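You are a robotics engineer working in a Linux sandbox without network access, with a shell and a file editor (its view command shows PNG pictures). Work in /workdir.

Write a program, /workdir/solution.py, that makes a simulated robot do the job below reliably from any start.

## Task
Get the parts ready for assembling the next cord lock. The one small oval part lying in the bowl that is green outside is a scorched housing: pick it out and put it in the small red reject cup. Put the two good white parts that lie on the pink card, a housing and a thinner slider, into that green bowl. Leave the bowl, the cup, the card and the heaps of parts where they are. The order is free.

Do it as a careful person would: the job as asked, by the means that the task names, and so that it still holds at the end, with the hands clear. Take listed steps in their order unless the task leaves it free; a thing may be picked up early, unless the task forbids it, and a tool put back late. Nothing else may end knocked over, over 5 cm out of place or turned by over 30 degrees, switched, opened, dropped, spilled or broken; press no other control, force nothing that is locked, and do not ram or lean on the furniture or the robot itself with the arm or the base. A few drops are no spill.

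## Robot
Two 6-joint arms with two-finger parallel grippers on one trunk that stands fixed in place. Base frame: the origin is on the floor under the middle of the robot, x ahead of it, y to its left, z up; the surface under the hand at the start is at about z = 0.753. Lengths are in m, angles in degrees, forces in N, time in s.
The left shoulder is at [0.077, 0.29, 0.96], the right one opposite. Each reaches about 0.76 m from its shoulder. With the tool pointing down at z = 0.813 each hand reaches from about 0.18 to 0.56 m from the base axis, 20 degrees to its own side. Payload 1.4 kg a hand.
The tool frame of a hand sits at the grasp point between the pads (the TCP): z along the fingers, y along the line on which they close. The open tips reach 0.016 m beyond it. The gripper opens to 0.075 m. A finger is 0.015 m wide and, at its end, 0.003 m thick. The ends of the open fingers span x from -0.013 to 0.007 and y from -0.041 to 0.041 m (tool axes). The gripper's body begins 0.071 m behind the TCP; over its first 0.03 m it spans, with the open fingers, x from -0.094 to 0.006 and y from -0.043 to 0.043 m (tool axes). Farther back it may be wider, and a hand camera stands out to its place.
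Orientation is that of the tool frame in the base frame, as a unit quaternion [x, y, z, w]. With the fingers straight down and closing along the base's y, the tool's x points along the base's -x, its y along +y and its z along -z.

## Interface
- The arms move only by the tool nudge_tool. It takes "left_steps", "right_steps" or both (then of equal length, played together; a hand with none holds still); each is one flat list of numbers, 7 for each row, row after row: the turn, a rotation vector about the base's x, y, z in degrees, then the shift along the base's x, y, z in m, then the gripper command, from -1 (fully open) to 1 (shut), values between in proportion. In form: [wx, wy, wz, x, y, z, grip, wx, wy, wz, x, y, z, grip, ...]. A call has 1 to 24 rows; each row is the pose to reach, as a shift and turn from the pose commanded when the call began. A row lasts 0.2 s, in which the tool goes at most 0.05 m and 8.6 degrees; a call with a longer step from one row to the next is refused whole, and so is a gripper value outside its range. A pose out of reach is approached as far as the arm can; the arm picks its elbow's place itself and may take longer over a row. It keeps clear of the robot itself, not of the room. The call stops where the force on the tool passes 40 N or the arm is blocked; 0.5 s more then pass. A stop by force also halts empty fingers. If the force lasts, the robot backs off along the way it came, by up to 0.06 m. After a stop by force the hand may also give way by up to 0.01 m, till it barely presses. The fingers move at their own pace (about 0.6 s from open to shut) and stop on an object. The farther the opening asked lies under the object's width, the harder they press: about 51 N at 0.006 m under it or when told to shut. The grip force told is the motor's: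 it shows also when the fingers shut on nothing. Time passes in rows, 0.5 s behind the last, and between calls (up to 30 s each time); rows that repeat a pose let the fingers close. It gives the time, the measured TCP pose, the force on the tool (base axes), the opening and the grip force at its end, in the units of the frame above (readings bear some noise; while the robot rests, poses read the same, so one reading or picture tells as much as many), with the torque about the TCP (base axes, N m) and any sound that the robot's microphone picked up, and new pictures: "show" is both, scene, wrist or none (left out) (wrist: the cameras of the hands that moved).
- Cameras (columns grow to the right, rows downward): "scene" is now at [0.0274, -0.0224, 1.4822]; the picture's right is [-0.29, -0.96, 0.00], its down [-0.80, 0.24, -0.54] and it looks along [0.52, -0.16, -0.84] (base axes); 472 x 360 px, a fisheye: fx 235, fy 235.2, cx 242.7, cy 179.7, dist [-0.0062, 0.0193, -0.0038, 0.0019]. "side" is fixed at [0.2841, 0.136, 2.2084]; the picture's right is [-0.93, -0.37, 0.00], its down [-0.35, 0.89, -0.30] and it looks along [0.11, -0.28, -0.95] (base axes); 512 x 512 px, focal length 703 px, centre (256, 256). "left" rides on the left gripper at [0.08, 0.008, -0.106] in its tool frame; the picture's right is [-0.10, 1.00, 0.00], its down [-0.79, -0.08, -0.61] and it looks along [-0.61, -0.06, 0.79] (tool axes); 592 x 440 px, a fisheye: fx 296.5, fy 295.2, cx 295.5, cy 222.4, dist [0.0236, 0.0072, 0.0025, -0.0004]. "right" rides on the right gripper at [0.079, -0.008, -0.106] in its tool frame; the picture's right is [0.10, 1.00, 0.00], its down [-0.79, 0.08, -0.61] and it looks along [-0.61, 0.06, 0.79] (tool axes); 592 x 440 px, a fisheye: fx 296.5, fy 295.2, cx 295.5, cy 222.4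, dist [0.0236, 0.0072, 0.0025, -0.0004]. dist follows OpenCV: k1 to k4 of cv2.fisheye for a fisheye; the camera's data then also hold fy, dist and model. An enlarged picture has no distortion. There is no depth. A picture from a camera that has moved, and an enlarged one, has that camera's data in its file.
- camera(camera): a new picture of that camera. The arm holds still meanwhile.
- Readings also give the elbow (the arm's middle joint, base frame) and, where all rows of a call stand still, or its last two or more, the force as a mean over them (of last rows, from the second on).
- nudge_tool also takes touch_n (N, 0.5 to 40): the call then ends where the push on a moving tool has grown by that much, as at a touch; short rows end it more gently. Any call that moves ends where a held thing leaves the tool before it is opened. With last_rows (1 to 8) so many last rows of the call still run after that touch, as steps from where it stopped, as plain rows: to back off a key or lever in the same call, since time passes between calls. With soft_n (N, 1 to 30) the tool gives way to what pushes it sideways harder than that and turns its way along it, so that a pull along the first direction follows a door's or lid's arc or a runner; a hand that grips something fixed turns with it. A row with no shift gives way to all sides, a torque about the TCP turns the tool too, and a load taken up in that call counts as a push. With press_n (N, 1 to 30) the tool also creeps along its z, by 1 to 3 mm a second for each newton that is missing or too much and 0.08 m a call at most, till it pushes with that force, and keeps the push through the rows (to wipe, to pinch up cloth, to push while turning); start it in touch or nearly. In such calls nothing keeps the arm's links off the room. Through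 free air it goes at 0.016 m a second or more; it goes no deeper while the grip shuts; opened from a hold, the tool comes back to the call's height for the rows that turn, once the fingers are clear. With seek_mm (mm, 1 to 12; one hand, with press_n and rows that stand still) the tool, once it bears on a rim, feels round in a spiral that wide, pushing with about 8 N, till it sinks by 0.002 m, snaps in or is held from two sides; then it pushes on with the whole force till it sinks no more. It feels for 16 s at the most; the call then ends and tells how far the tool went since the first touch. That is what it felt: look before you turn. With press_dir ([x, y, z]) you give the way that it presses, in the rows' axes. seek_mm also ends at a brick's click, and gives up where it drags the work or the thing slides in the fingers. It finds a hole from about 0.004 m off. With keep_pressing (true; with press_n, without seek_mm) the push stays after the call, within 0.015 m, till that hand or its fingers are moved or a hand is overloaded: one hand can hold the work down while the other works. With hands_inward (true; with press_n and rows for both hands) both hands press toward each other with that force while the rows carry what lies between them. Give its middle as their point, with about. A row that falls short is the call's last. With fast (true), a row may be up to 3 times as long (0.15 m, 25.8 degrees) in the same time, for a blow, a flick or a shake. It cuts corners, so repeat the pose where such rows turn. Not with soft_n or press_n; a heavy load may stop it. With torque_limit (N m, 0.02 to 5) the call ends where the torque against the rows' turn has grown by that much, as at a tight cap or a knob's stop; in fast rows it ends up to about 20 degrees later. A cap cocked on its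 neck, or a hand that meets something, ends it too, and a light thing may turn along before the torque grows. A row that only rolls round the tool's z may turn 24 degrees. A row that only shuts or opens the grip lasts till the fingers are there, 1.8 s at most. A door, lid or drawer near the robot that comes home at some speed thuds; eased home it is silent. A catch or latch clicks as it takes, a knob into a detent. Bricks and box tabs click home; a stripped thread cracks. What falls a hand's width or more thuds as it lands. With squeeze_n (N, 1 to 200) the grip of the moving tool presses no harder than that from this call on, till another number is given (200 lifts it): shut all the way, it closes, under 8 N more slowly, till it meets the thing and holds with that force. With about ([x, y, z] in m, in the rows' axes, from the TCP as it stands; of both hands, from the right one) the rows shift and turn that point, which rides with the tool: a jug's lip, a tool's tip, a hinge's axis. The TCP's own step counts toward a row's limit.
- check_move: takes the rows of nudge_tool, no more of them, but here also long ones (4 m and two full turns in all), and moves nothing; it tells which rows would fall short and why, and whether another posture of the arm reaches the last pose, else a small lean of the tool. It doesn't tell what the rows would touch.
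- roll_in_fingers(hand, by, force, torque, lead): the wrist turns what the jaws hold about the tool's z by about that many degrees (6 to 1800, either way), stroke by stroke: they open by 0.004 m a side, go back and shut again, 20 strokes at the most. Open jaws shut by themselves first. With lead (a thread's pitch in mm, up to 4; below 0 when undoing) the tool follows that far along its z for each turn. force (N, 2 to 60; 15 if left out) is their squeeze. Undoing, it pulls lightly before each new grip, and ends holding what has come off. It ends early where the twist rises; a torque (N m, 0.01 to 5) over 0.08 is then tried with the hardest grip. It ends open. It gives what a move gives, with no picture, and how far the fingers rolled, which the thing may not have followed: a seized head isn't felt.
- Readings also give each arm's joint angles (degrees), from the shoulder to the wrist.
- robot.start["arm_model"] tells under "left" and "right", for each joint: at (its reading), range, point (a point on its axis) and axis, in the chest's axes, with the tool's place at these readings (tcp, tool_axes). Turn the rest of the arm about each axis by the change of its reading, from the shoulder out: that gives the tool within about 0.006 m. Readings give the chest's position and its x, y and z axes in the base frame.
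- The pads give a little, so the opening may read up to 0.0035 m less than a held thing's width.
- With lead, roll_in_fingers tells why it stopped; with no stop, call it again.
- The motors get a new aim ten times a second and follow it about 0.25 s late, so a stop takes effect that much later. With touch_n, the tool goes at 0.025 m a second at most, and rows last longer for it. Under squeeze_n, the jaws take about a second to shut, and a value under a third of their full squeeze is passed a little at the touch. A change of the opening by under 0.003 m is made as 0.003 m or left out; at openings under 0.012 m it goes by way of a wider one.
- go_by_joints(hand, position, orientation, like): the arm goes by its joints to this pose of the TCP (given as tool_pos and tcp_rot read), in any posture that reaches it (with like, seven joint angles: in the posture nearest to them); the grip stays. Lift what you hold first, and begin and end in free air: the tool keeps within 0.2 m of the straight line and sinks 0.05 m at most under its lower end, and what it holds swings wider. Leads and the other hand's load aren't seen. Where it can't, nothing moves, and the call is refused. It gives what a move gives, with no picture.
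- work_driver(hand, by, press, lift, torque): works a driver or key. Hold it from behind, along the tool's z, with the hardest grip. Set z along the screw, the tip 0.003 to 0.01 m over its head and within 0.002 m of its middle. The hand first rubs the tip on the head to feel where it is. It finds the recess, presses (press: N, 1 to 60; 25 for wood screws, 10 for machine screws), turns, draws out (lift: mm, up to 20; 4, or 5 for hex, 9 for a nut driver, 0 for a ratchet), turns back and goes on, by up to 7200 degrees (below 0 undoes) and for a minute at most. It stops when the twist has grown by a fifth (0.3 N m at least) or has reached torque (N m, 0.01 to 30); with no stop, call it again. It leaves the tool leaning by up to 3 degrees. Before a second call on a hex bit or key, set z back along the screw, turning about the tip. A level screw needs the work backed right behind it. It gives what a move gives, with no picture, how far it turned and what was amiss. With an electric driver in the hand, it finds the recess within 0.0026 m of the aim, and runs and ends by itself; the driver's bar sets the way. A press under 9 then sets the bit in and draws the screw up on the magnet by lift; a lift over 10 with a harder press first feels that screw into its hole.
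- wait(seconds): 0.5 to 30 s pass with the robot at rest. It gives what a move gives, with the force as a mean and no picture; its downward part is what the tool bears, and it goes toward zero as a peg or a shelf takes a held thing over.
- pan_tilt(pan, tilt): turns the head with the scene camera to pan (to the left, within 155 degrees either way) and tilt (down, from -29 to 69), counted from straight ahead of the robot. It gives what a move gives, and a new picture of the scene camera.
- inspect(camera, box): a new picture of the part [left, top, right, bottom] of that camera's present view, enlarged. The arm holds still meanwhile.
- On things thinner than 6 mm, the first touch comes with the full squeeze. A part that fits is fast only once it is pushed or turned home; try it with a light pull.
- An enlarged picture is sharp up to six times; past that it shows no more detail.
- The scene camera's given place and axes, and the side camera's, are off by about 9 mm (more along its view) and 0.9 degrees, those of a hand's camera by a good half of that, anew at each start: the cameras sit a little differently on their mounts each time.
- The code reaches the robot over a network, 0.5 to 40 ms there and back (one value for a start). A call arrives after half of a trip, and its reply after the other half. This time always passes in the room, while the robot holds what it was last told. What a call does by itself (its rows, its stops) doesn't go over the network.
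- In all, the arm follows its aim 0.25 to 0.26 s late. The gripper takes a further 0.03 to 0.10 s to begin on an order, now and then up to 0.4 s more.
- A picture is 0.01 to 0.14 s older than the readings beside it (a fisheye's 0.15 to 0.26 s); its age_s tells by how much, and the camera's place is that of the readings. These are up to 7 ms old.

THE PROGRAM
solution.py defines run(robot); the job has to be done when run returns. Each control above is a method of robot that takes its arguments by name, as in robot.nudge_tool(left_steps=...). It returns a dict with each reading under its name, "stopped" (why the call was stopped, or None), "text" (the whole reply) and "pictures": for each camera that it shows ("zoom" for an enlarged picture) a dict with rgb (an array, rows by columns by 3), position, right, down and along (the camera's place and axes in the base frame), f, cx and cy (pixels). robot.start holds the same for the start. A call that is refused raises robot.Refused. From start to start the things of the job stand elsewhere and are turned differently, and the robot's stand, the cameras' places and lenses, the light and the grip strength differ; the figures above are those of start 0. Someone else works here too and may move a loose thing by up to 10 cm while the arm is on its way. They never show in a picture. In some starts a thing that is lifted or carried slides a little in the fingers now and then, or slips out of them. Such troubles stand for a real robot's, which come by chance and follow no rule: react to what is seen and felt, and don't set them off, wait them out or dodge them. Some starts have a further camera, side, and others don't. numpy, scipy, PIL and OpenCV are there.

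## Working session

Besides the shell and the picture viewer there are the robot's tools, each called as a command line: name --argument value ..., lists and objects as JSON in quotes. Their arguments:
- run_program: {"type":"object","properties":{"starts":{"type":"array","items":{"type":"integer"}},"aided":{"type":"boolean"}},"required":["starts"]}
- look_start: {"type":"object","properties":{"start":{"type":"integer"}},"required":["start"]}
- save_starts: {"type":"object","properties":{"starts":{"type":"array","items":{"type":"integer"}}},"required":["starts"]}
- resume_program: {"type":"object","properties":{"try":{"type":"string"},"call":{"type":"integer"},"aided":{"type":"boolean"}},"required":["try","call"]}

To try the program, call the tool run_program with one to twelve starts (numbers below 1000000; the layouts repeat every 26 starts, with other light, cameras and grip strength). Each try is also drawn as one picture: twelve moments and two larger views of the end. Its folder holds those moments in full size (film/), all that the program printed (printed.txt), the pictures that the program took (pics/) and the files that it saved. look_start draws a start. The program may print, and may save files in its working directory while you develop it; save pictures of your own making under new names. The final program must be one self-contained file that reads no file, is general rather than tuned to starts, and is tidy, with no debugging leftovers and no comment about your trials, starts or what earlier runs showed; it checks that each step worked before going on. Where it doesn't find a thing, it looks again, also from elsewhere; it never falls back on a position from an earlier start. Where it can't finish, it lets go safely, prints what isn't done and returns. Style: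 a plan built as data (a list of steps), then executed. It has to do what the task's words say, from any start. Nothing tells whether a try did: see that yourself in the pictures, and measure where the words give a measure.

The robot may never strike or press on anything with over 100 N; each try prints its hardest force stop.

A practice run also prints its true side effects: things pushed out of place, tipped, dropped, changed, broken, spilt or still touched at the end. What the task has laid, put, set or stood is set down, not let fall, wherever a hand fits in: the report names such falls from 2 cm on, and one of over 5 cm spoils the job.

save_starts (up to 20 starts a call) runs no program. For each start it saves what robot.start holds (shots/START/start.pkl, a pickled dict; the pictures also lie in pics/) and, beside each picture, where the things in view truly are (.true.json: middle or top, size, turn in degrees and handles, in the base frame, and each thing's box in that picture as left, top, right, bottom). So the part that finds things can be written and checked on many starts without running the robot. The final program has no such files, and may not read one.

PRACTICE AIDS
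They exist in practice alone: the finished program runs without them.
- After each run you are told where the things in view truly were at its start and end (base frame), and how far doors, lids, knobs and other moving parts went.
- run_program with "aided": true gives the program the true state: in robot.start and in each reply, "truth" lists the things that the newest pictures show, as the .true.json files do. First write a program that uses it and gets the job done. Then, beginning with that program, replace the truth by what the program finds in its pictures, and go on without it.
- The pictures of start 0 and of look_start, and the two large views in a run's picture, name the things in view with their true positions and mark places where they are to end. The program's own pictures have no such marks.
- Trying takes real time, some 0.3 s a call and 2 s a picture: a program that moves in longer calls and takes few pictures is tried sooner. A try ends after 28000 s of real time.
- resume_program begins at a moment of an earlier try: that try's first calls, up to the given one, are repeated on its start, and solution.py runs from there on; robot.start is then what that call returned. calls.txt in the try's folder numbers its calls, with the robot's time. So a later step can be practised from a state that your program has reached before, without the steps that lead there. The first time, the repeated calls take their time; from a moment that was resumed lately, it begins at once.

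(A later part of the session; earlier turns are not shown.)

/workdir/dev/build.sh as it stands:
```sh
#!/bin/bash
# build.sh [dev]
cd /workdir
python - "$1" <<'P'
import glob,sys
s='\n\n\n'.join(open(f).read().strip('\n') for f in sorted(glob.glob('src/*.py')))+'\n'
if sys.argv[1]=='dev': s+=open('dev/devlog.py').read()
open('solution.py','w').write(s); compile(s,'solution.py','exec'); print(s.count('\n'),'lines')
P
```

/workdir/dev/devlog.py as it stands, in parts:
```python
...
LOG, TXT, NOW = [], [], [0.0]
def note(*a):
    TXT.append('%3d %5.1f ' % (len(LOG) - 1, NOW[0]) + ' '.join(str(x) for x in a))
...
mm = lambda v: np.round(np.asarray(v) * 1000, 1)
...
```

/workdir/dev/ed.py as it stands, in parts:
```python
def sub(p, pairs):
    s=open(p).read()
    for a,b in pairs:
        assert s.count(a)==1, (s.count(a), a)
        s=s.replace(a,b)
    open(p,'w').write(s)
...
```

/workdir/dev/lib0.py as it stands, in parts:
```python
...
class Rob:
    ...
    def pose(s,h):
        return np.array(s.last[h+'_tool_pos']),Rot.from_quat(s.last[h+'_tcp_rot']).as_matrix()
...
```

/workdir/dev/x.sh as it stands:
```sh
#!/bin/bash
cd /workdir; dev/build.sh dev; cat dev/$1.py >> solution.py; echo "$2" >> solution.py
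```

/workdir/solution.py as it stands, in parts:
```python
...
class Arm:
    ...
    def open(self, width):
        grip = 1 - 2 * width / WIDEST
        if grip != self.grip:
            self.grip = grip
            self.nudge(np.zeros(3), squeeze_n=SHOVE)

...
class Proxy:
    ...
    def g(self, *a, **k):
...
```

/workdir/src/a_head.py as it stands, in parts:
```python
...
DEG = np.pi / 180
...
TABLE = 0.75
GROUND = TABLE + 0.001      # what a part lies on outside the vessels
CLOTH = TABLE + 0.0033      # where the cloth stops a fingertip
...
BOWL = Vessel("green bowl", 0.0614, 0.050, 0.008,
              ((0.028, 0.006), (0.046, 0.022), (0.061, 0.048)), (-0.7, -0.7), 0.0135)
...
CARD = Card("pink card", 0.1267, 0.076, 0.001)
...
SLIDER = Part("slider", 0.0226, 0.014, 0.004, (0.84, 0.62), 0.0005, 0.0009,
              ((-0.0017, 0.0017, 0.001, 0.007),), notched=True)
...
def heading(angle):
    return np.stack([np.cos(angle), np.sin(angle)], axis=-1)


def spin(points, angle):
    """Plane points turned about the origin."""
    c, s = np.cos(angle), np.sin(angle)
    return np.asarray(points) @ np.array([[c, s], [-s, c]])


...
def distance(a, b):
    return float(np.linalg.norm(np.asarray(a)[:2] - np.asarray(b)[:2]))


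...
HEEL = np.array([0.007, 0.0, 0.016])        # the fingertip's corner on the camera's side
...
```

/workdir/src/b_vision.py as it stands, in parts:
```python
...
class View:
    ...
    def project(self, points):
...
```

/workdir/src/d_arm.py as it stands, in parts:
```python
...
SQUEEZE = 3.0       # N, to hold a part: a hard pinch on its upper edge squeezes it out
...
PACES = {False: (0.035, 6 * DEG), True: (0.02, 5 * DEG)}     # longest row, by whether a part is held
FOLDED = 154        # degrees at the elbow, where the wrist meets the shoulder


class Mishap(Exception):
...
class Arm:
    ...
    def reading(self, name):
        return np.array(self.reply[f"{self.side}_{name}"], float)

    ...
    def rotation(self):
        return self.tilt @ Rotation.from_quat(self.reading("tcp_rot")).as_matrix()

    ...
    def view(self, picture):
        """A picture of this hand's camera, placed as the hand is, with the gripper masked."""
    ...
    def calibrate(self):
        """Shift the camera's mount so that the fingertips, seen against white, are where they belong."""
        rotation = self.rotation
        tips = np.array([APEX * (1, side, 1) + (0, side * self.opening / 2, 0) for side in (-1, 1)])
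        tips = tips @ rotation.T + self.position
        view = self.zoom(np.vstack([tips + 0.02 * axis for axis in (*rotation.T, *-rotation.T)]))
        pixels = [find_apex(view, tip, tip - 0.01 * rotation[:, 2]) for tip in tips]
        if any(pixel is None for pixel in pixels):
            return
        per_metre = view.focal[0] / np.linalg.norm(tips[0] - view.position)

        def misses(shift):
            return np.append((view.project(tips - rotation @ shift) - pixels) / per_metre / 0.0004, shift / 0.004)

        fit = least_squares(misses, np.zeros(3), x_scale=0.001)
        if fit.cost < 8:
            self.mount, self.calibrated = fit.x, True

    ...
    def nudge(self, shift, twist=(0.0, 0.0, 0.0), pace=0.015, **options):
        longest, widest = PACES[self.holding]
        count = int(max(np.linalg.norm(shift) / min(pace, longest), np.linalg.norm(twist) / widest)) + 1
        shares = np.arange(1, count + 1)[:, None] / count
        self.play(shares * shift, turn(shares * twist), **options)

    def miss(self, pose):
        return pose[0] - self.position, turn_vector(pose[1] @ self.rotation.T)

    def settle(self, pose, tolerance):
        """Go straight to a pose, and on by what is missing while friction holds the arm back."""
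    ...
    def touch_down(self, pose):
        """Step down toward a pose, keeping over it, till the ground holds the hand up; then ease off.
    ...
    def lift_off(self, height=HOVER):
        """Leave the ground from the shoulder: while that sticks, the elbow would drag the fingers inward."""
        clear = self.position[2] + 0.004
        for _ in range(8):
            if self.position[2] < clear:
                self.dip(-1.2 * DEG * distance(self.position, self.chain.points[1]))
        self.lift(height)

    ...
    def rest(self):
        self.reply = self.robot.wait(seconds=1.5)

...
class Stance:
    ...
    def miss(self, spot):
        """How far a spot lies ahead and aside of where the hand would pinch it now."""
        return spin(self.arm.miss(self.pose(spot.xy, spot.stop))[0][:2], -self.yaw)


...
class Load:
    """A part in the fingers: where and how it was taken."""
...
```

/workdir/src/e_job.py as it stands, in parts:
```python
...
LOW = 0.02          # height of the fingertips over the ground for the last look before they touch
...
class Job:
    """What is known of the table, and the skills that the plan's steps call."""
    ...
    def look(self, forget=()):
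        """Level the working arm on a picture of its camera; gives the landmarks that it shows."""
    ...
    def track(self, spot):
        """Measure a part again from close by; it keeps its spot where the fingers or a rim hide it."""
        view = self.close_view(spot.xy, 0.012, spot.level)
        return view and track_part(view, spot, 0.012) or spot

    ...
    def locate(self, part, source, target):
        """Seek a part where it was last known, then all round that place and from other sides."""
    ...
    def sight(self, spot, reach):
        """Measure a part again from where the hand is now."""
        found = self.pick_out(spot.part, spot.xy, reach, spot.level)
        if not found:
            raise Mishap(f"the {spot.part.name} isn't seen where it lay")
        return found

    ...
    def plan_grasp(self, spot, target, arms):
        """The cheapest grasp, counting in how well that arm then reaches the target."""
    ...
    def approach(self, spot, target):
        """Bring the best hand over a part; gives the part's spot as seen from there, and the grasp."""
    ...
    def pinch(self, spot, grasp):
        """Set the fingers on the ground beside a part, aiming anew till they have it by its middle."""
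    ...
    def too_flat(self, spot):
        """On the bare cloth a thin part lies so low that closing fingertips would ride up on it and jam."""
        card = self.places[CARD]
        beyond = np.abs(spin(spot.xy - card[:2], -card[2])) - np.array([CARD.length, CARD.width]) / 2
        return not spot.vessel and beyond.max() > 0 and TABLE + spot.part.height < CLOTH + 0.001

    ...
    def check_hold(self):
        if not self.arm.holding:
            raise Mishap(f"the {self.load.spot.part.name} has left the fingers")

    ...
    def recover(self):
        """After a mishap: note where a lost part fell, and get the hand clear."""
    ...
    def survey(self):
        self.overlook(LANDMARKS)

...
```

```bash
cd /workdir && python - <<'P'
import glob,re,numpy as np
v=np.array([-0.52,0,0.85])
u={};g={}
for f in sorted(glob.glob('runs/*/notes.txt')):
    s=f.split('/')[1]; side=None; first=None
    if int(s[:3])<30: continue
    for l in open(f):
        m=re.search(r'calibrate (\w+) True \[(.*?)\]',l)
        if m: u[(s,m[1])]=np.array(m[2].split(),float)
        m=re.search(r'GRASP (\w+)',l)
        if m: side=m[1]
        m=re.search(r' feel \[(.*?)\]',l)
        if m and (s,side) in u: g[(s,side)]=np.array(m[1].split(),float)
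k=list(g); a=np.array([u[x] for x in k]); b=np.array([g[x] for x in k])
al,bl=a@v,b@v
print(len(k),'calib along mean/sd',al.mean(),al.std(),'felt',bl.mean(),bl.std(), 'fit',np.polyfit(al,bl,1), 'resid',np.std(bl-np.polyval(np.polyfit(al,bl,1),al)))
w=np.array([0.85,0,0.52]); print('across',(a@w).mean(),(a@w).std(),a[:,1].mean(),a[:,1].std())
print(np.round(np.sort(bl)))
P
for x in x_grip x_shake x_lift x_firm x_pop; do echo "## $x $(wc -l < dev/$x.py) lines; runs: $(grep -l "$(tail -3 dev/$x.py | head -1 | sed 's/[][\*]/./g')" runs/*/solution.py 2>/dev/null | cut -d/ -f2 | cut -c1-3 | uniq | tr '\n' ' ')"; done; cat dev/x_shake.py dev/y_creep.py | cut -c1-200
```

```text
78 calib along mean/sd 2.6314871794871797 5.06156004314366 felt 3.8593205128205126 6.640192456458623 fit [1.28849698 0.46865722] resid 1.2482857481572074
across 0.849076923076923 3.026345989037752 0.5692307692307692 3.021135280427376
[-9. -9. -9. -8. -6. -6. -5. -4. -4. -4. -4. -4. -3. -3. -2. -1. -1. -1.
 -0. -0. -0.  0.  0.  1.  1.  1.  1.  1.  1.  2.  2.  2.  2.  2.  2.  2.
  3.  3.  3.  3.  3.  3.  4.  4.  5.  5.  5.  5.  5.  6.  6.  6.  6.  6.
  6.  8.  8.  8.  9.  9.  9.  9.  9. 10. 10. 11. 13. 13. 14. 14. 14. 14.
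 14. 14. 15. 15. 16. 22.]
## x_grip 39 lines; runs: 009 013 025 026 
## x_shake 47 lines; runs: 027 028 
## x_lift 27 lines; runs: 033 
## x_firm 21 lines; runs: 040 
## x_pop 42 lines; runs: 009 013 025 026 

def rel(job, spot):
    a = job.arm
    return mm(spin(spot.xy - (a.position + a.rotation @ HEEL)[:2], -np.arctan2(*(-a.rotation[1::-1, 0]))))
PART = [SLIDER]
def trial(job, yaw, lean, ahead=0, first=-2, ease=8, sq=3, speed=0.035, legs=2):
    globals()['EASE'] = ease / 1000; n0 = sum('TOUCH' in t for t in TXT)
    arm = job.arm
    spot = job.spots[PART[0]]
    if abs(spot.xy - job.places[CARD][:2])[1] > 0.06 or abs(spot.xy - job.places[CARD][:2])[0] > 0.036: raise GiveUp('off card')
    opts = [o for o in grasp_options(spot) if o[1] >= lean * DEG - 0.01 and np.cos(o[0] - yaw * DEG) > 0.7]
    g = best_stance(arm, spot, opts, job.places, job.neighbours)
    if g is None: return print('no stance', yaw, lean)
    g = replace(g, offset=heading(g.yaw) * ahead / 1000)
    note('TRIAL', st(g))
    arm.open(g.opening)
    if np.linalg.norm(arm.miss(g.pose(spot.xy, spot.stop))[1]) > 12 * DEG or distance(arm.position, spot.xy) > 0.03 or arm.tip_height > HOVER - 0.02:
        arm.travel(g.pose(spot.xy, HOVER)); job.look(); spot = job.sight(spot, 0.04)
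    spot = job.straddle(spot, g); job.spots[PART[0]] = spot; load = Load(spot, g)
    out = [f'{PART[0].name[:4]} Y{yaw} L{g.lean / DEG:.0f} f{first} e{ease} n{sum("TOUCH" in t for t in TXT) - n0} {rel(job, spot)}']
    n = -1; home = job.places[CARD][:2] + (0, 0.0 if PART[0] is SLIDER else 0.04)
    try:
        arm.open(load.width + first / 1000)
        arm.grip = 1.0; arm.nudge(np.zeros(3), squeeze_n=sq)
        out.append('%.1f/%.0f' % (arm.opening * 1000, arm.reading('gripper_force')))
        t = job.track(spot); out.append('%s' % rel(job, t) if t is not spot else 'unseen')
        if arm.opening > 0.005:
            arm.nudge(UP * 0.03, pace=0.004); arm.lift(spot.stop + 0.022)
            ops = []
            for n in range(legs):
                goal = home + (0, 0.005 if n % 2 else -0.035) * np.array(1 if PART[0] is SLIDER else -0.5)
                arm.nudge(arm.miss(g.pose(goal, spot.stop + 0.02))[0], pace=speed / 5); ops.append(round(arm.opening * 1000, 1))
            job.close_view(arm.position[:2], 0.012, spot.stop + 0.02)
            spot = replace(spot, xy=home)
            arm.settle(g.pose(spot.xy, spot.stop + 0.015), 0.005)
            arm.touch_down(g.pose(spot.xy, spot.stop)); out.append('OK')
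    except Mishap as e:
        out.append(f'LOST in leg {n}'); spot = replace(spot, xy=arm.position[:2]); arm.rest()
    print(' | '.join(out))
    arm.open(g.opening); arm.lift(spot.stop + 0.03)
    job.spots[PART[0]] = job.sight(spot, 0.04)
def _run(robot):
    job = Job(robot); job.survey(); job.go_look(job.places[CARD], job.places[CARD]); job.calibrate(); job.locate(SLIDER, CARD, CARD)
    for part, *t in TRIALS(job.places[CARD]):
        if part is not PART[0]: PART[0] = part; job.locate(part, CARD, CARD)
        try: trial(job, *t)
        except Mishap as e: print(t, e); job.recover(); job.locate(part, CARD, CARD)
import numpy as np, cv2, pickle
def run(robot):
    pics=[]
    def snap(r):
        z=robot.inspect(camera='right',box=[246,146,346,246])['pictures']['zoom']['rgb']; pics.append((r['time_s'],z))
    def show(tag, r):
        t=[t for t in r.get('truth',[]) if t['name']==NAME and t['centre'][1]>-0.3]
        p=np.array(r['right_tool_pos']); 
        print(tag, r['time_s'], 'op',r['right_opening'], 'gf',r['right_gripper_force'], t and (np.round((np.array(t[0]['centre'])-p)*1000).tolist(), t[0]['yaw'], t[0]['tilt']), np.round(r['right_joint
    snap(robot.start)
    if SQ: r=robot.nudge_tool(right_steps=[0,0,0,0,0,0,1]*2,squeeze_n=SQ); show('sq',r)
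    rows=[]
    for z in (0.012,0.024,0.036,0.048,0.048,0.048): rows+= [0,0,0,0,0,z,1]
    r=robot.nudge_tool(right_steps=rows); show('lift',r); snap(r)
    for tw,sh,n in MOVES:
        rows=[]
        for k in range(1,n+1): rows+=[*(np.array(tw)*k/n).tolist(),*(np.array(sh)*k/n/1000).tolist(),1]
        r=robot.nudge_tool(right_steps=rows); show('move',r); snap(r)
        if r['right_opening']<0.003: break
    pickle.dump(pics,open('pics.pkl','wb'))
```

```bash
cd /workdir && cat dev/ed.py && diff -r src src_bak6 && echo same; for r in 027 028 025 026 033 040; do for d in runs/${r}_start*; do echo "== $d"; grep -v "^robot s" $d/printed.txt | cut -c1-130 | head -14; done; done | head -110
```

```text
def sub(p, pairs):
    s=open(p).read()
    for a,b in pairs:
        assert s.count(a)==1, (s.count(a), a)
        s=s.replace(a,b)
    open(p,'w').write(s)
def between(p,a,b):
    s=open(p).read(); i=s.index(a); return s[i:s.index(b,i)]
H,V,C,A,J=('/workdir/src/%s.py'%n for n in ('a_head','b_vision','c_parts','d_arm','e_job'))
same
== runs/027_start11
slid Y0 L45 [-0.3 -1.9] | 22.1/6 | [2.7 0.9] | OK
[0, 0, 2] the right hand meets the ground at a wrong height
slid Y0 L40 [1.  1.6] | 0.0/38 | unseen
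[0, 0, 4] the right arm doesn't get to its place
[0, 0, 0] the right arm stopped: stopped in row 4 (right hand): the arm was blocked; the commanded pose is now the measured one
[0, 0, 2] the right hand meets the ground at a wrong height
[0, 0, -2] the right arm stopped: stopped in row 7 (right hand): the arm was blocked; the commanded pose is now the measured one
[0, 0, 0] the right arm doesn't get to its place
[0, 0, 2] the right hand meets the ground at a wrong height
[0, 0, -2] the right arm stopped: stopped in row 7 (right hand): the arm was blocked; the commanded pose is now the measured one
[0, 0, 0] the right hand meets the ground at a wrong height
no stance 0 0
== runs/027_start20
slid Y0 L25 [0.7 0.5] | 22.0/7 | [ 0.6 -0.1] | OK
slid Y0 L25 [0.4 0.2] | 21.8/7 | [0.3 0.6] | OK
slid Y0 L25 [ 6.5 -1.6] | 18.4/2 | [11.8 -0.3] | OK
slid Y0 L30 [-3.3 -0.3] | 0.0/1 | [-8.3 -0.1]
slid Y0 L30 [ 4.1 -0.7] | 22.0/7 | [3.8 0.3] | LOST in leg 5
slid Y0 L30 [ 0.4 -0.6] | 22.0/6 | [-0.   0.2] | OK
slid Y0 L30 [5.1 1. ] | 0.0/19 | unseen
good Y0 L30 [ 0.7 -0.8] | 25.2/6 | [-0.4  0.2] | OK
good Y0 L30 [-0.  -0.8] | 25.0/7 | [-0.2  0.4] | OK
good Y0 L30 [ 1.7 -0.6] | 25.4/7 | unseen | OK
good Y90 L40 [-0.3 -0.2] | 16.4/6 | [ 1.9 -0. ] | OK
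good Y90 L35 [0.4 1.8] | 16.4/7 | [0.6 0.4] | OK
good Y90 L35 [ 1.7 -0.3] | 16.4/6 | [0.4 0.2] | OK
== runs/028_start11
slid Y0 L45 f1 e8 n3 [0.9 0.2] | 22.0/6 | [-0.3  0.4] | OK
slid Y0 L45 f-2 e8 n4 [-1.  -1.8] | 0.0/22 | [-15.9  -1.5]
slid Y0 L40 f1 e4 n8 [2.1 1.5] | 22.2/6 | [2.  0.4] | OK
slid Y0 L45 f1 e8 n4 [ 0.3 -1.6] | 21.2/6 | [-0.2  0.5] | LOST in leg 1
slid Y0 L40 f-2 e8 n3 [-0.4  0.5] | 22.0/6 | [-0.4  0.4] | OK
slid Y0 L45 f1 e4 n3 [-1.8 -0.2] | 21.7/3 | [-1.   0.8] | OK
== runs/028_start20
slid Y0 L25 f1 e8 n2 [-0.   0.6] | 22.0/6 | [-0.1  0.2] | OK
slid Y0 L25 f-2 e8 n2 [ 2.2 -0.2] | 22.0/7 | [4.9 0.4] | LOST in leg -1
slid Y0 L30 f1 e4 n1 [ 1.2 -0.6] | 22.0/7 | [0.8 0.1] | OK
slid Y0 L30 f1 e8 n4 [ 1.4 -0.9] | 22.0/6 | [1.4 0.5] | OK
slid Y0 L30 f-2 e8 n2 [0.7 0.7] | 22.0/6 | [1.5 0.1] | OK
slid Y0 L25 f1 e4 n2 [ 1.2 -1.1] | 22.0/7 | [0.9 0.2] | OK
== runs/025_start16
Y90 L20 sq12 v0.07 a0 rel [2.  2.4] roll -0.5 | 13.3/12 | [2.  0.6] | ops 13.3 13.3 | OK
Y90 L20 sq40 v0.07 a0 rel [0.6 0.1] roll -0.4 | 13.0/31 | [0.5 0.2] | LOST in leg -1
Y90 L20 sq4 v0.07 a0 rel [-0.  -0.1] roll -0.3 | 13.7/7 | [0.3 0.2] | ops 13.7 13.7 | OK
Y0 L15 sq12 v0.07 a0 rel [-0.2  1. ] roll -0.2 | 22.0/13 | [-0.4  0.3] | LOST in leg 6
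Y0 L15 sq40 v0.07 a0 rel [ 0.5 -0.5] roll -0.2 | 21.2/38 | [-0.2  0.1] | ops 21.2 21.2 | OK
Y-90 L0 sq40 v0.07 a0 rel [4.1 1.6] roll -0.3 | 13.3/39 | [4. 0.] | ops 13.3 13.3 | OK
Y-90 L0 sq4 v0.07 a0 rel [5. 1.] roll -0.3 | 13.7/6 | [ 5.1 -0.1] | ops 14.0 14.0 | OK
Y-90 L0 sq12 v0.07 a0 rel [6.5 1.4] roll -0.4 | 13.7/13 | [6.6 0. ] | ops 13.7 13.7 | OK
Y-90 L10 sq12 v0.07 a0 rel [ 3.1 -1.9] roll -0.5 | 13.7/15 | [ 3.6 -0.2] | LOST in leg 1
Y-90 L0 sq12 v0.03 a0 rel [ 5.2 -0.3] roll -0.3 | 13.7/12 | [ 6.7 -0.2] | ops 13.7 13.7 | OK
== runs/025_start2
Y90 L20 sq12 v0.07 a0 rel [0.6 1.7] roll -0.5 | 13.2/16 | [1.1 0.7] | LOST in leg 2
Y90 L20 sq40 v0.07 a0 rel [-0.1 -0.6] roll -0.6 | 13.0/39 | [-0.8  0.5] | ops 13.0 13.0 | OK
Y90 L20 sq4 v0.07 a0 rel [1.  0.9] roll -0.5 | 13.5/7 | [1.  0.6] | ops 13.5 13.5 | OK
Y0 L15 sq12 v0.07 a0 rel [2.9 1.1] roll -0.3 | 22.0/10 | [2.1 0.3] | ops 22.0 22.0 | LOST in leg 9
Y0 L15 sq40 v0.07 a0 rel [1.7 0.5] roll -0.4 | 21.5/35 | [1.3 0.4] | LOST in leg 1
Y-90 L0 sq40 v0.07 a0 rel [8.1 0.3] roll -0.0 | 21.5/35 | [8.1 0.4] | ops 21.5 21.5 | OK
Y-90 L0 sq4 v0.07 a0 rel [6.  0.3] roll -0.0 | 22.0/7 | [6.1 0.6] | ops 22.0 22.0 | OK
Y-90 L0 sq12 v0.07 a0 rel [ 5.6 -1.7] roll 0.2 | 22.0/10 | [5.8 0.5] | ops 22.0 22.0 | OK
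no stance -90 10
Y-90 L0 sq12 v0.03 a0 rel [ 5.3 -0.4] roll 0.0 | 22.0/11 | [5.4 0.2] | ops 22.0 22.0 | OK
== runs/026_start12
Y90 L20 sq3 v0.07 a0 rel [1.4 2. ] roll -0.6 | 13.6/6 | [0.9 0.7] | ops 13.6 13.6 | OK
Y90 L20 sq12 v0.02 a0 rel [-0.1  2.6] roll -0.7 | 13.6/9 | [-0.2  0.2] | ops 13.6 13.6 | OK
Y90 L20 sq12 v0.07 a-2.5 rel [ 3.7 -1.2] roll -0.6 | 13.6/10 | [2.9 0.9] | LOST in leg -1
Y90 L20 sq3 v0.07 a-2.5 rel [ 3.3 -0.7] roll -0.5 | 13.9/6 | [2.8 0.4] | LOST in leg -1
Y90 L20 sq3 v0.07 a0 rel [ 0.3 -0.4] roll -0.5 | 13.6/7 | [-0.8  0.5] | ops 13.6 13.6 | OK
Y90 L20 sq12 v0.02 a0 rel [1.8 1.4] roll -0.5 | 13.6/10 | [1.8 0.4] | ops 13.6 13.6 | OK
Y0 L20 sq3 v0.07 a0 rel [-0.4  1.5] roll -0.1 | 21.7/6 | [-1.1  0.4] | ops 21.7 21.7 | OK
Y0 L20 sq12 v0.02 a0 rel [ 2.1 -1. ] roll -0.2 | 22.0/11 | [4.2 0.4] | ops 22.0 22.0 | OK
Y0 L20 sq12 v0.07 a-2.5 rel [1.8 2.1] roll -0.2 | 22.0/7 | [1.9 0.1] | ops 22.0 22.0 | OK
Y0 L20 sq3 v0.07 a-2.5 rel [3.5 2.1] roll -0.2 | 22.0/6 | [0.4 0.6] | ops 22.0 22.0 | OK
Y0 L20 sq3 v0.07 a0 rel [1.1 1.5] roll -0.3 | 22.0/8 | [1.4 0.2] | ops 22.0 22.0 | OK
Y0 L20 sq12 v0.02 a0 rel [-0.6  1.9] roll -0.5 | 21.4/9 | [-1.6  0.5] | ops 21.4 21.4 | OK
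== runs/026_start15
Y90 L20 sq3 v0.07 a0 rel [2.8 0.1] roll 0.2 | 13.8/7 | [2.7 0.2] | ops 13.9 13.9 | OK
Y90 L20 sq12 v0.02 a0 rel [-0.5 -0.7] roll 0.1 | 13.3/15 | [-1.3  0.2] | ops 13.3 13.3 | OK
Y90 L20 sq12 v0.07 a-2.5 rel [ 3.3 -0.5] roll 0.1 | 13.3/14 | [3.2 0.6] | ops 13.4 13.4 | OK
Y90 L20 sq3 v0.07 a-2.5 rel [ 3.1 -1.3] roll -0.0 | 13.8/6 | [2.6 0.1] | ops 13.8 13.8 | LOST in leg 15
Y90 L20 sq3 v0.07 a0 rel [2.6 2.5] roll -0.1 | 13.6/7 | [2.7 0.1] | ops 13.8 13.8 | OK
Y90 L20 sq12 v0.02 a0 rel [-1.  -0.1] roll 0.1 | 13.1/14 | [-1.1  0.3] | ops 13.1 13.1 | OK
Y0 L20 sq3 v0.07 a0 rel [1.3 1.6] roll 0.1 | 22.1/7 | [0.5 0.5] | ops 22.1 22.1 | OK
Y0 L20 sq12 v0.02 a0 rel [1.7 0.6] roll 0.0 | 21.9/13 | [1.  0.3] | ops 21.9 21.9 | OK
Y0 L20 sq12 v0.07 a-2.5 rel [ 2.8 -0.8] roll 0.0 | 21.8/15 | [3.4 0.2] | ops 21.9 21.9 | OK
Y0 L20 sq3 v0.07 a-2.5 rel [ 1.7 -1.4] roll 0.1 | 22.1/7 | [2.1 0.3] | ops 22.1 22.1 | OK
Y0 L20 sq3 v0.07 a0 rel [3.9 0.5] roll -0.0 | 22.1/7 | unseen | ops 22.2 22.2 | OK
Y0 L20 sq12 v0.02 a0 rel [2.4 0.1] roll 0.1 | 21.9/14 | [1.5 0.3] | ops 21.9 21.8 | OK
== runs/026_start18
Y90 L20 sq3 v0.07 a0 rel [1.5 2.3] roll -0.4 | 13.5/6 | [0.9 0.8] | ops 13.5 13.5 | OK
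Y90 L20 sq12 v0.02 a0 rel [0.2 0.5] roll -0.3 | 13.5/12 | [0.6 0.5] | ops 13.5 13.5 | OK
Y90 L20 sq12 v0.07 a-2.5 rel [ 3.7 -0.6] roll -0.3 | 13.8/10 | [3.6 0.7] | ops 13.8 13.8 | OK
Y90 L20 sq3 v0.07 a-2.5 rel [2.1 0.8] roll -0.3 | 13.5/6 | [2.8 0.4] | LOST in leg -1
Y90 L20 sq3 v0.07 a0 rel [3.5 1.7] roll -0.3 | 13.5/6 | [2.5 0.4] | LOST in leg -1
Y90 L20 sq12 v0.02 a0 rel [0.9 0.1] roll -0.4 | 13.5/9 | [0.2 0.5] | ops 13.5 13.5 | OK
Y0 L20 sq3 v0.07 a0 rel [0.4 1. ] roll 0.0 | 22.1/7 | [-0.1  0.5] | ops 22.1 22.1 | OK
Y0 L20 sq12 v0.02 a0 rel [-0.5  0.6] roll 0.1 | 21.6/11 | [-0.3  0.6] | ops 21.6 21.6 | OK
Y0 L20 sq12 v0.07 a-2.5 rel [2.8 0.2] roll -0.0 | 21.8/12 | [3.5 0.7] | ops 21.8 21.8 | OK
Y0 L20 sq3 v0.07 a-2.5 rel [5.  0.9] roll 0.0 | 21.8/8 | [6.2 1.2] | ops 22.1 22.1 | OK
Y0 L20 sq3 v0.07 a0 rel [0.  1.6] roll 0.2 | 21.8/7 | [-0.1  0.5] | ops 21.8 21.8 | OK
Y0 L20 sq12 v0.02 a0 rel [-0.2  0.3] roll 0.2 | 21.6/10 | [-0.9  0.5] | ops 21.6 21.6 | OK
== runs/026_start23
Y90 L20 sq3 v0.07 a0 rel [1.9 2.9] roll -0.3 | 13.6/8 | [-0.   0.3] | ops 13.6 13.6 | OK
Y90 L20 sq12 v0.02 a0 rel [0.4 0.5] roll -0.3 | 13.4/11 | [0.1 0.2] | ops 13.4 13.4 | OK
Y90 L20 sq12 v0.07 a-2.5 rel [3.2 0.6] roll -0.3 | 13.4/15 | [3.3 0.4] | LOST in leg -1
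Y90 L20 sq3 v0.07 a-2.5 rel [2.2 1.7] roll -0.2 | 13.4/7 | [-2.1  0.8] | ops 13.4 13.4 | OK
Y90 L20 sq3 v0.07 a0 rel [0.1 0.8] roll -0.3 | 13.8/6 | [0.5 0.6] | ops 13.6 13.6 | OK
Y90 L20 sq12 v0.02 a0 rel [-0.7  0.9] roll -0.3 | 13.1/15 | [-0.8  0.5] | ops 13.1 13.1 | OK
Y0 L20 sq3 v0.07 a0 rel [0.7 1.4] roll -0.3 | 22.1/7 | [0.1 0.4] | ops 22.1 22.1 | OK
```

```bash
cd /workdir && python - <<'P'
import sys; sys.path.insert(0,'dev')
from ed import *
s=open(A).read()
if 'MOUNT_DOUBT' not in s:
    sub(A,[("""            return np.append((view.project(tips - rotation @ shift) - pixels) / per_metre / 0.0004, shift / 0.004)
""","""            in_picture = (view.project(tips - rotation @ shift) - pixels) / per_metre / 0.0004
            return np.append(in_picture, (self.mount + shift) @ self.eye.axes / MOUNT_DOUBT)
"""),
("self.mount, self.calibrated = fit.x, True","self.mount, self.calibrated = self.mount + fit.x, True"),
("""FOLDED = 154        # degrees at the elbow, where the wrist meets the shoulder
""","""FOLDED = 154        # degrees at the elbow, where the wrist meets the shoulder
MOUNT_DOUBT = (0.005, 0.005, 0.012)     # of a hand camera's place: across its view, and along it
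""")])
P
cat > dev/x_hold.py <<'P'

def truth_of(reply):
    t = [t for t in reply.get('truth', []) if 'slider' in t['name'] and t['centre'][1] > -0.3]
    return t and t[0]
def state(job, g, spot):
    """ahead of heel, aside, skew, score, true yaw, true tilt, opening"""
    a = job.arm
    heel = a.position + a.rotation @ HEEL
    yaw = np.arctan2(*(-a.rotation[1::-1, 0]))
    guess = replace(spot, xy=heel[:2], level=a.tip_height - (CLOTH - GROUND), yaw=yaw + Load(spot, g).angle)
    t = job.track(guess)
    tr = truth_of(LOG[-1][2])
    r = mm(spin(t.xy - heel[:2], -yaw))
    return dict(t=NOW[0], a=r[0], s=r[1], k=(t.yaw - guess.yaw) / DEG, score=0 if t is guess else t.score, op=a.opening * 1000,
                gf=float(a.reading('gripper_force')), tyaw=tr and tr['yaw'], ttilt=tr and tr['tilt'], hand=yaw / DEG, call=len(LOG) - 1)
RESULTS = []
def trial(job, spot, home, ahead, squeeze, legs=8):
    spot, g = job.approach(spot, BOWL) if not RESULTS else (spot, job.plan_grasp(spot, BOWL, [job.arm]))
    arm = job.arm
    arm.open(g.opening)
    arm.settle(g.pose(spot.xy, spot.stop + 2.5 * LOW), 0.005)
    g = replace(g, offset=-heading(g.yaw) * ahead / 1000)
    load = job.pinch(spot, g)
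    spot = load.spot
    res = dict(lean=round(g.lean / DEG), yaw=round(g.yaw / DEG), ahead=ahead, squeeze=squeeze, side=arm.side, lost=None, states=[])
    RESULTS.append(res)
    res['states'].append(state(job, g, spot)); res['roll'] = np.arcsin(arm.rotation[2, 1]) / DEG; res['tip'] = (arm.tip_height - TABLE) * 1000
    g = replace(g, offset=np.zeros(2))
    try:
        if squeeze != SQUEEZE: arm.nudge(np.zeros(3), squeeze_n=squeeze)
        arm.lift_off(spot.stop + 0.012)
        for n in range(legs):
            job.load = load; job.check_hold()
            res['states'].append(state(job, g, spot))
            shift, twist = arm.miss(g.pose(home + (0, 0.012 if n % 2 else -0.012), spot.stop + 0.014))
            arm.nudge(shift, twist, pace=0.008)
        job.check_hold(); res['states'].append(state(job, g, spot))
        arm.touch_down(g.pose(home, spot.stop))
    except Mishap as e:
        res['lost'] = NOW[0] - res['states'][0]['t']; arm.rest()
    job.load = None
    arm.open(g.opening); arm.lift_off(spot.stop + 0.05)
    job.look()
    return job.sight(replace(spot, xy=home), 0.04)
def _run(robot):
    job = Job(robot); job.survey()
    spot = job.locate(SLIDER, CARD, BOWL); home = spot.xy
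    try:
        for t in TRIALS:
            try: spot = trial(job, spot, home, *t)
            except Mishap as e:
                note('TRIAL FAILED', e); job.load = None; job.recover(); spot = job.locate(SLIDER, CARD, BOWL)
            if job.too_flat(spot) or distance(spot.xy, home) > 0.035: break
    except GiveUp as e: print(e)
    finally: pickle.dump(RESULTS, open('res.pkl', 'wb'))
P
cat > dev/hold.py <<'P'
import sys,glob,pickle,numpy as np
R=[]
for a in sys.argv[1].split(','):
    for f in sorted(glob.glob(f'/workdir/runs/{a}_start*/res.pkl')):
        for i,r in enumerate(pickle.load(open(f,'rb'))): r['run']=f.split('/')[3].replace('start',''); r['i']=i; R.append(r)
def line(r):
    S=r['states']; s=S[0]; e=S[-1]; m=S[1] if len(S)>1 else s
    ty=lambda x: x['tyaw']-x['hand'] if x['tyaw']!=[] else np.nan
    return '%s/%d L%d q%g a%.1f k%.0f op%.1f | lift a%.1f k%.0f op%.1f T%s | end a%.1f k%.0f op%.1f T%s gf%.0f %s'%(r['run'][4:],r['i'],r['lean'],r['squeeze'],s['a'],s['k'],s['op'],m['a'],m['k'],m['op'],m['ttilt'],e['a'],e['k'],e['op'],e['ttilt'],e['gf'],'LOST %.0f'%r['lost'] if r['lost'] else '')
if __name__=='__main__':
    print(len(R),'trials',sum(bool(r['lost']) for r in R),'lost')
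    for r in R:
        if len(sys.argv)>2 or r['lost']: print(line(r))
P
dev/x.sh x_hold "TRIALS = [(0,3),(0,1),(1,3),(1,1),(-1,3),(-1,1)]*2"
```

```text
1617 lines
```

run_program --starts '[541107,124,235,850653]' --aided true

```text
start 541107: the program ran to its end; ended at 1186 s after 1032 calls; force stops 0; side effects: none; picture: runs/056_start541107/film.png
truly, at the start (base frame, m): scorched cord lock housing middle [0.43, 0.1, 0.761], turned 90.0 degrees; reject cup middle [0.384, -0.036, 0.768], turned 163.0 degrees; cord lock housing middle [0.53, -0.01, 0.754], turned 90.0 degrees; weighing bowl middle [0.43, 0.1, 0.775], turned 90.0 degrees; cord lock slider middle [0.531, -0.05, 0.753], turned 90.0 degrees; cord lock housing middle [0.77, -0.563, 0.768], turned 10.0 degrees; cord lock housing middle [0.744, -0.556, 0.766], turned -152.0 degrees; cord lock housing middle [0.77, -0.527, 0.763], turned 168.0 degrees; cord lock housing middle [0.759, -0.539, 0.769], turned 123.0 degrees; cord lock housing middle [0.783, -0.538, 0.767], turned 174.0 degrees; cord lock housing middle [0.742, -0.529, 0.765], turned 139.0 degrees; cord lock housing middle [0.712, -0.557, 0.759], turned -32.0 degrees; cord lock housing middle [0.731, -0.577, 0.766], turned -59.0 degrees; cord lock housing middle [0.764, -0.515, 0.77], turned 23.0 degrees; cord lock housing middle [0.752, -0.486, 0.757], turned -139.0 degrees; cord lock housing middle [0.741, -0.507, 0.76], turned 6.0 degrees
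truly, at the end (base frame, m): scorched cord lock housing middle [0.43, 0.1, 0.761], turned 90.0 degrees; reject cup middle [0.384, -0.036, 0.768], turned 163.0 degrees; cord lock housing middle [0.531, -0.009, 0.754], turned 90.0 degrees; weighing bowl middle [0.43, 0.1, 0.775], turned 90.0 degrees; cord lock slider middle [0.526, -0.054, 0.753], turned 97.0 degrees; cord lock housing middle [0.731, -0.521, 0.753], turned 145.0 degrees; cord lock housing middle [0.77, -0.563, 0.768], turned 10.0 degrees; cord lock housing middle [0.744, -0.556, 0.766], turned -152.0 degrees; cord lock housing middle [0.736, -0.545, 0.76], turned -102.0 degrees; cord lock housing middle [0.77, -0.527, 0.763], turned 168.0 degrees; cord lock housing middle [0.759, -0.539, 0.769], turned 123.0 degrees; cord lock housing middle [0.783, -0.538, 0.767], turned 174.0 degrees; cord lock housing middle [0.742, -0.529, 0.765], turned 139.0 degrees; cord lock housing middle [0.712, -0.557, 0.759], turned -32.0 degrees; cord lock housing middle [0.764, -0.515, 0.77], turned 23.0 degrees; cord lock housing middle [0.752, -0.486, 0.757], turned -139.0 degrees
robot s 1186, calls 998, real s 1526

start 124: the program ran to its end; ended at 914 s after 788 calls; force stops 0; side effects: none; picture: runs/056_start124/film.png
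truly, at the start (base frame, m): scorched cord lock housing middle [0.48, 0.05, 0.761], turned 90.0 degrees; reject cup middle [0.399, -0.175, 0.768], turned 156.0 degrees; cord lock housing middle [0.58, -0.06, 0.754], turned 90.0 degrees; weighing bowl middle [0.48, 0.05, 0.775], turned 90.0 degrees; cord lock slider middle [0.581, -0.1, 0.753], turned 90.0 degrees; cord lock housing middle [0.82, -0.613, 0.768], turned 10.0 degrees; cord lock housing middle [0.795, -0.606, 0.766], turned -152.0 degrees; cord lock housing middle [0.82, -0.577, 0.763], turned 168.0 degrees; cord lock housing middle [0.809, -0.588, 0.769], turned 123.0 degrees; cord lock housing middle [0.833, -0.588, 0.767], turned 174.0 degrees; cord lock housing middle [0.792, -0.579, 0.765], turned 139.0 degrees; cord lock housing middle [0.762, -0.606, 0.759], turned -32.0 degrees; cord lock housing middle [0.781, -0.626, 0.766], turned -59.0 degrees; cord lock housing middle [0.814, -0.565, 0.77], turned 23.0 degrees; cord lock housing middle [0.802, -0.536, 0.757], turned -139.0 degrees; cord lock housing middle [0.792, -0.557, 0.76], turned 6.0 degrees
truly, at the end (base frame, m): scorched cord lock housing middle [0.48, 0.05, 0.761], turned 90.0 degrees; reject cup middle [0.399, -0.175, 0.768], turned 156.0 degrees; cord lock housing middle [0.58, -0.06, 0.754], turned 90.0 degrees; weighing bowl middle [0.48, 0.05, 0.775], turned 90.0 degrees; cord lock slider middle [0.578, -0.103, 0.753], turned 85.0 degrees; cord lock housing middle [0.781, -0.571, 0.753], turned 145.0 degrees; cord lock housing middle [0.82, -0.613, 0.768], turned 10.0 degrees; cord lock housing middle [0.795, -0.606, 0.766], turned -152.0 degrees; cord lock housing middle [0.82, -0.577, 0.763], turned 168.0 degrees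; cord lock housing middle [0.809, -0.588, 0.769], turned 123.0 degrees; cord lock housing middle [0.833, -0.588, 0.767], turned 174.0 degrees; cord lock housing middle [0.792, -0.579, 0.765], turned 139.0 degrees; cord lock housing middle [0.762, -0.606, 0.759], turned -32.0 degrees; cord lock housing middle [0.781, -0.626, 0.766], turned -59.0 degrees; cord lock housing middle [0.814, -0.565, 0.77], turned 23.0 degrees; cord lock housing middle [0.802, -0.536, 0.757], turned -139.0 degrees
robot s 914, calls 758, real s 1273

start 235: the program ran to its end; ended at 1138 s after 991 calls; force stops 0; side effects: none; picture: runs/056_start235/film.png
truly, at the start (base frame, m): scorched cord lock housing middle [0.43, 0.1, 0.761], turned 90.0 degrees; reject cup middle [0.397, -0.163, 0.768], turned -167.0 degrees; cord lock housing middle [0.53, -0.01, 0.754], turned 90.0 degrees; weighing bowl middle [0.43, 0.1, 0.775], turned 90.0 degrees; cord lock slider middle [0.531, -0.05, 0.753], turned 90.0 degrees; cord lock housing middle [0.77, -0.563, 0.768], turned 10.0 degrees; cord lock housing middle [0.744, -0.556, 0.766], turned -152.0 degrees; cord lock housing middle [0.77, -0.527, 0.763], turned 168.0 degrees; cord lock housing middle [0.759, -0.539, 0.769], turned 123.0 degrees; cord lock housing middle [0.783, -0.538, 0.767], turned 174.0 degrees; cord lock housing middle [0.742, -0.529, 0.765], turned 139.0 degrees; cord lock housing middle [0.712, -0.557, 0.759], turned -32.0 degrees; cord lock housing middle [0.731, -0.577, 0.766], turned -59.0 degrees; cord lock housing middle [0.764, -0.515, 0.77], turned 23.0 degrees; cord lock housing middle [0.752, -0.486, 0.757], turned -139.0 degrees; cord lock housing middle [0.741, -0.507, 0.76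], turned 6.0 degrees
truly, at the end (base frame, m): scorched cord lock housing middle [0.43, 0.1, 0.761], turned 90.0 degrees; reject cup middle [0.397, -0.163, 0.768], turned -167.0 degrees; cord lock housing middle [0.53, -0.01, 0.754], turned 90.0 degrees; weighing bowl middle [0.43, 0.1, 0.775], turned 90.0 degrees; cord lock slider middle [0.524, -0.062, 0.753], turned -85.0 degrees; cord lock housing middle [0.77, -0.563, 0.768], turned 10.0 degrees; cord lock housing middle [0.744, -0.556, 0.766], turned -152.0 degrees; cord lock housing middle [0.77, -0.527, 0.763], turned 168.0 degrees; cord lock housing middle [0.759, -0.539, 0.769], turned 123.0 degrees; cord lock housing middle [0.742, -0.529, 0.765], turned 139.0 degrees; cord lock housing middle [0.712, -0.557, 0.759], turned -32.0 degrees; cord lock housing middle [0.764, -0.515, 0.77], turned 23.0 degrees; cord lock housing middle [0.752, -0.486, 0.757], turned -139.0 degrees; cord lock housing middle [0.741, -0.507, 0.76], turned 6.0 degrees; cord lock housing middle [0.724, -0.564, 0.768], turned 114.0 degrees; cord lock housing middle [0.755, -0.572, 0.759], turned 9.0 degrees
robot s 1137, calls 959, real s 1412

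start 850653: the program ran to its end; ended at 780 s after 662 calls; force stops 0; side effects: none; picture: runs/056_start850653/film.png
truly, at the start (base frame, m): scorched cord lock housing middle [0.53, 0.15, 0.761], turned 90.0 degrees; reject cup middle [0.442, -0.133, 0.768], turned 137.0 degrees; cord lock housing middle [0.63, 0.04, 0.754], turned 90.0 degrees; weighing bowl middle [0.53, 0.15, 0.775], turned 90.0 degrees; cord lock slider middle [0.631, 0.0, 0.753], turned 90.0 degrees; cord lock housing middle [0.87, -0.513, 0.768], turned 10.0 degrees; cord lock housing middle [0.845, -0.506, 0.766], turned -152.0 degrees; cord lock housing middle [0.837, -0.495, 0.76], turned -102.0 degrees; cord lock housing middle [0.87, -0.477, 0.763], turned 168.0 degrees; cord lock housing middle [0.859, -0.488, 0.769], turned 123.0 degrees; cord lock housing middle [0.883, -0.488, 0.767], turned 174.0 degrees; cord lock housing middle [0.842, -0.479, 0.765], turned 139.0 degrees; cord lock housing middle [0.812, -0.506, 0.759], turned -32.0 degrees; cord lock housing middle [0.831, -0.526, 0.766], turned -59.0 degrees; cord lock housing middle [0.864, -0.465, 0.77], turned 23.0 degrees; cord lock housing middle [0.852, -0.436, 0.757], turned -139.0 degrees
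truly, at the end (base frame, m): scorched cord lock housing middle [0.53, 0.15, 0.761], turned 90.0 degrees; reject cup middle [0.442, -0.133, 0.768], turned 137.0 degrees; cord lock housing middle [0.63, 0.04, 0.754], turned 90.0 degrees; weighing bowl middle [0.53, 0.15, 0.775], turned 90.0 degrees; cord lock slider middle [0.623, 0.012, 0.753], turned 123.0 degrees; cord lock housing middle [0.87, -0.513, 0.768], turned 10.0 degrees; cord lock housing middle [0.845, -0.506, 0.766], turned -152.0 degrees; cord lock housing middle [0.837, -0.495, 0.76], turned -102.0 degrees; cord lock housing middle [0.87, -0.477, 0.763], turned 168.0 degrees; cord lock housing middle [0.859, -0.488, 0.769], turned 123.0 degrees; cord lock housing middle [0.883, -0.488, 0.767], turned 174.0 degrees; cord lock housing middle [0.842, -0.479, 0.765], turned 139.0 degrees; cord lock housing middle [0.812, -0.506, 0.759], turned -32.0 degrees; cord lock housing middle [0.831, -0.526, 0.766], turned -59.0 degrees; cord lock housing middle [0.864, -0.465, 0.77], turned 23.0 degrees; cord lock housing middle [0.852, -0.436, 0.757], turned -139.0 degrees
robot s 780, calls 644, real s 914
```

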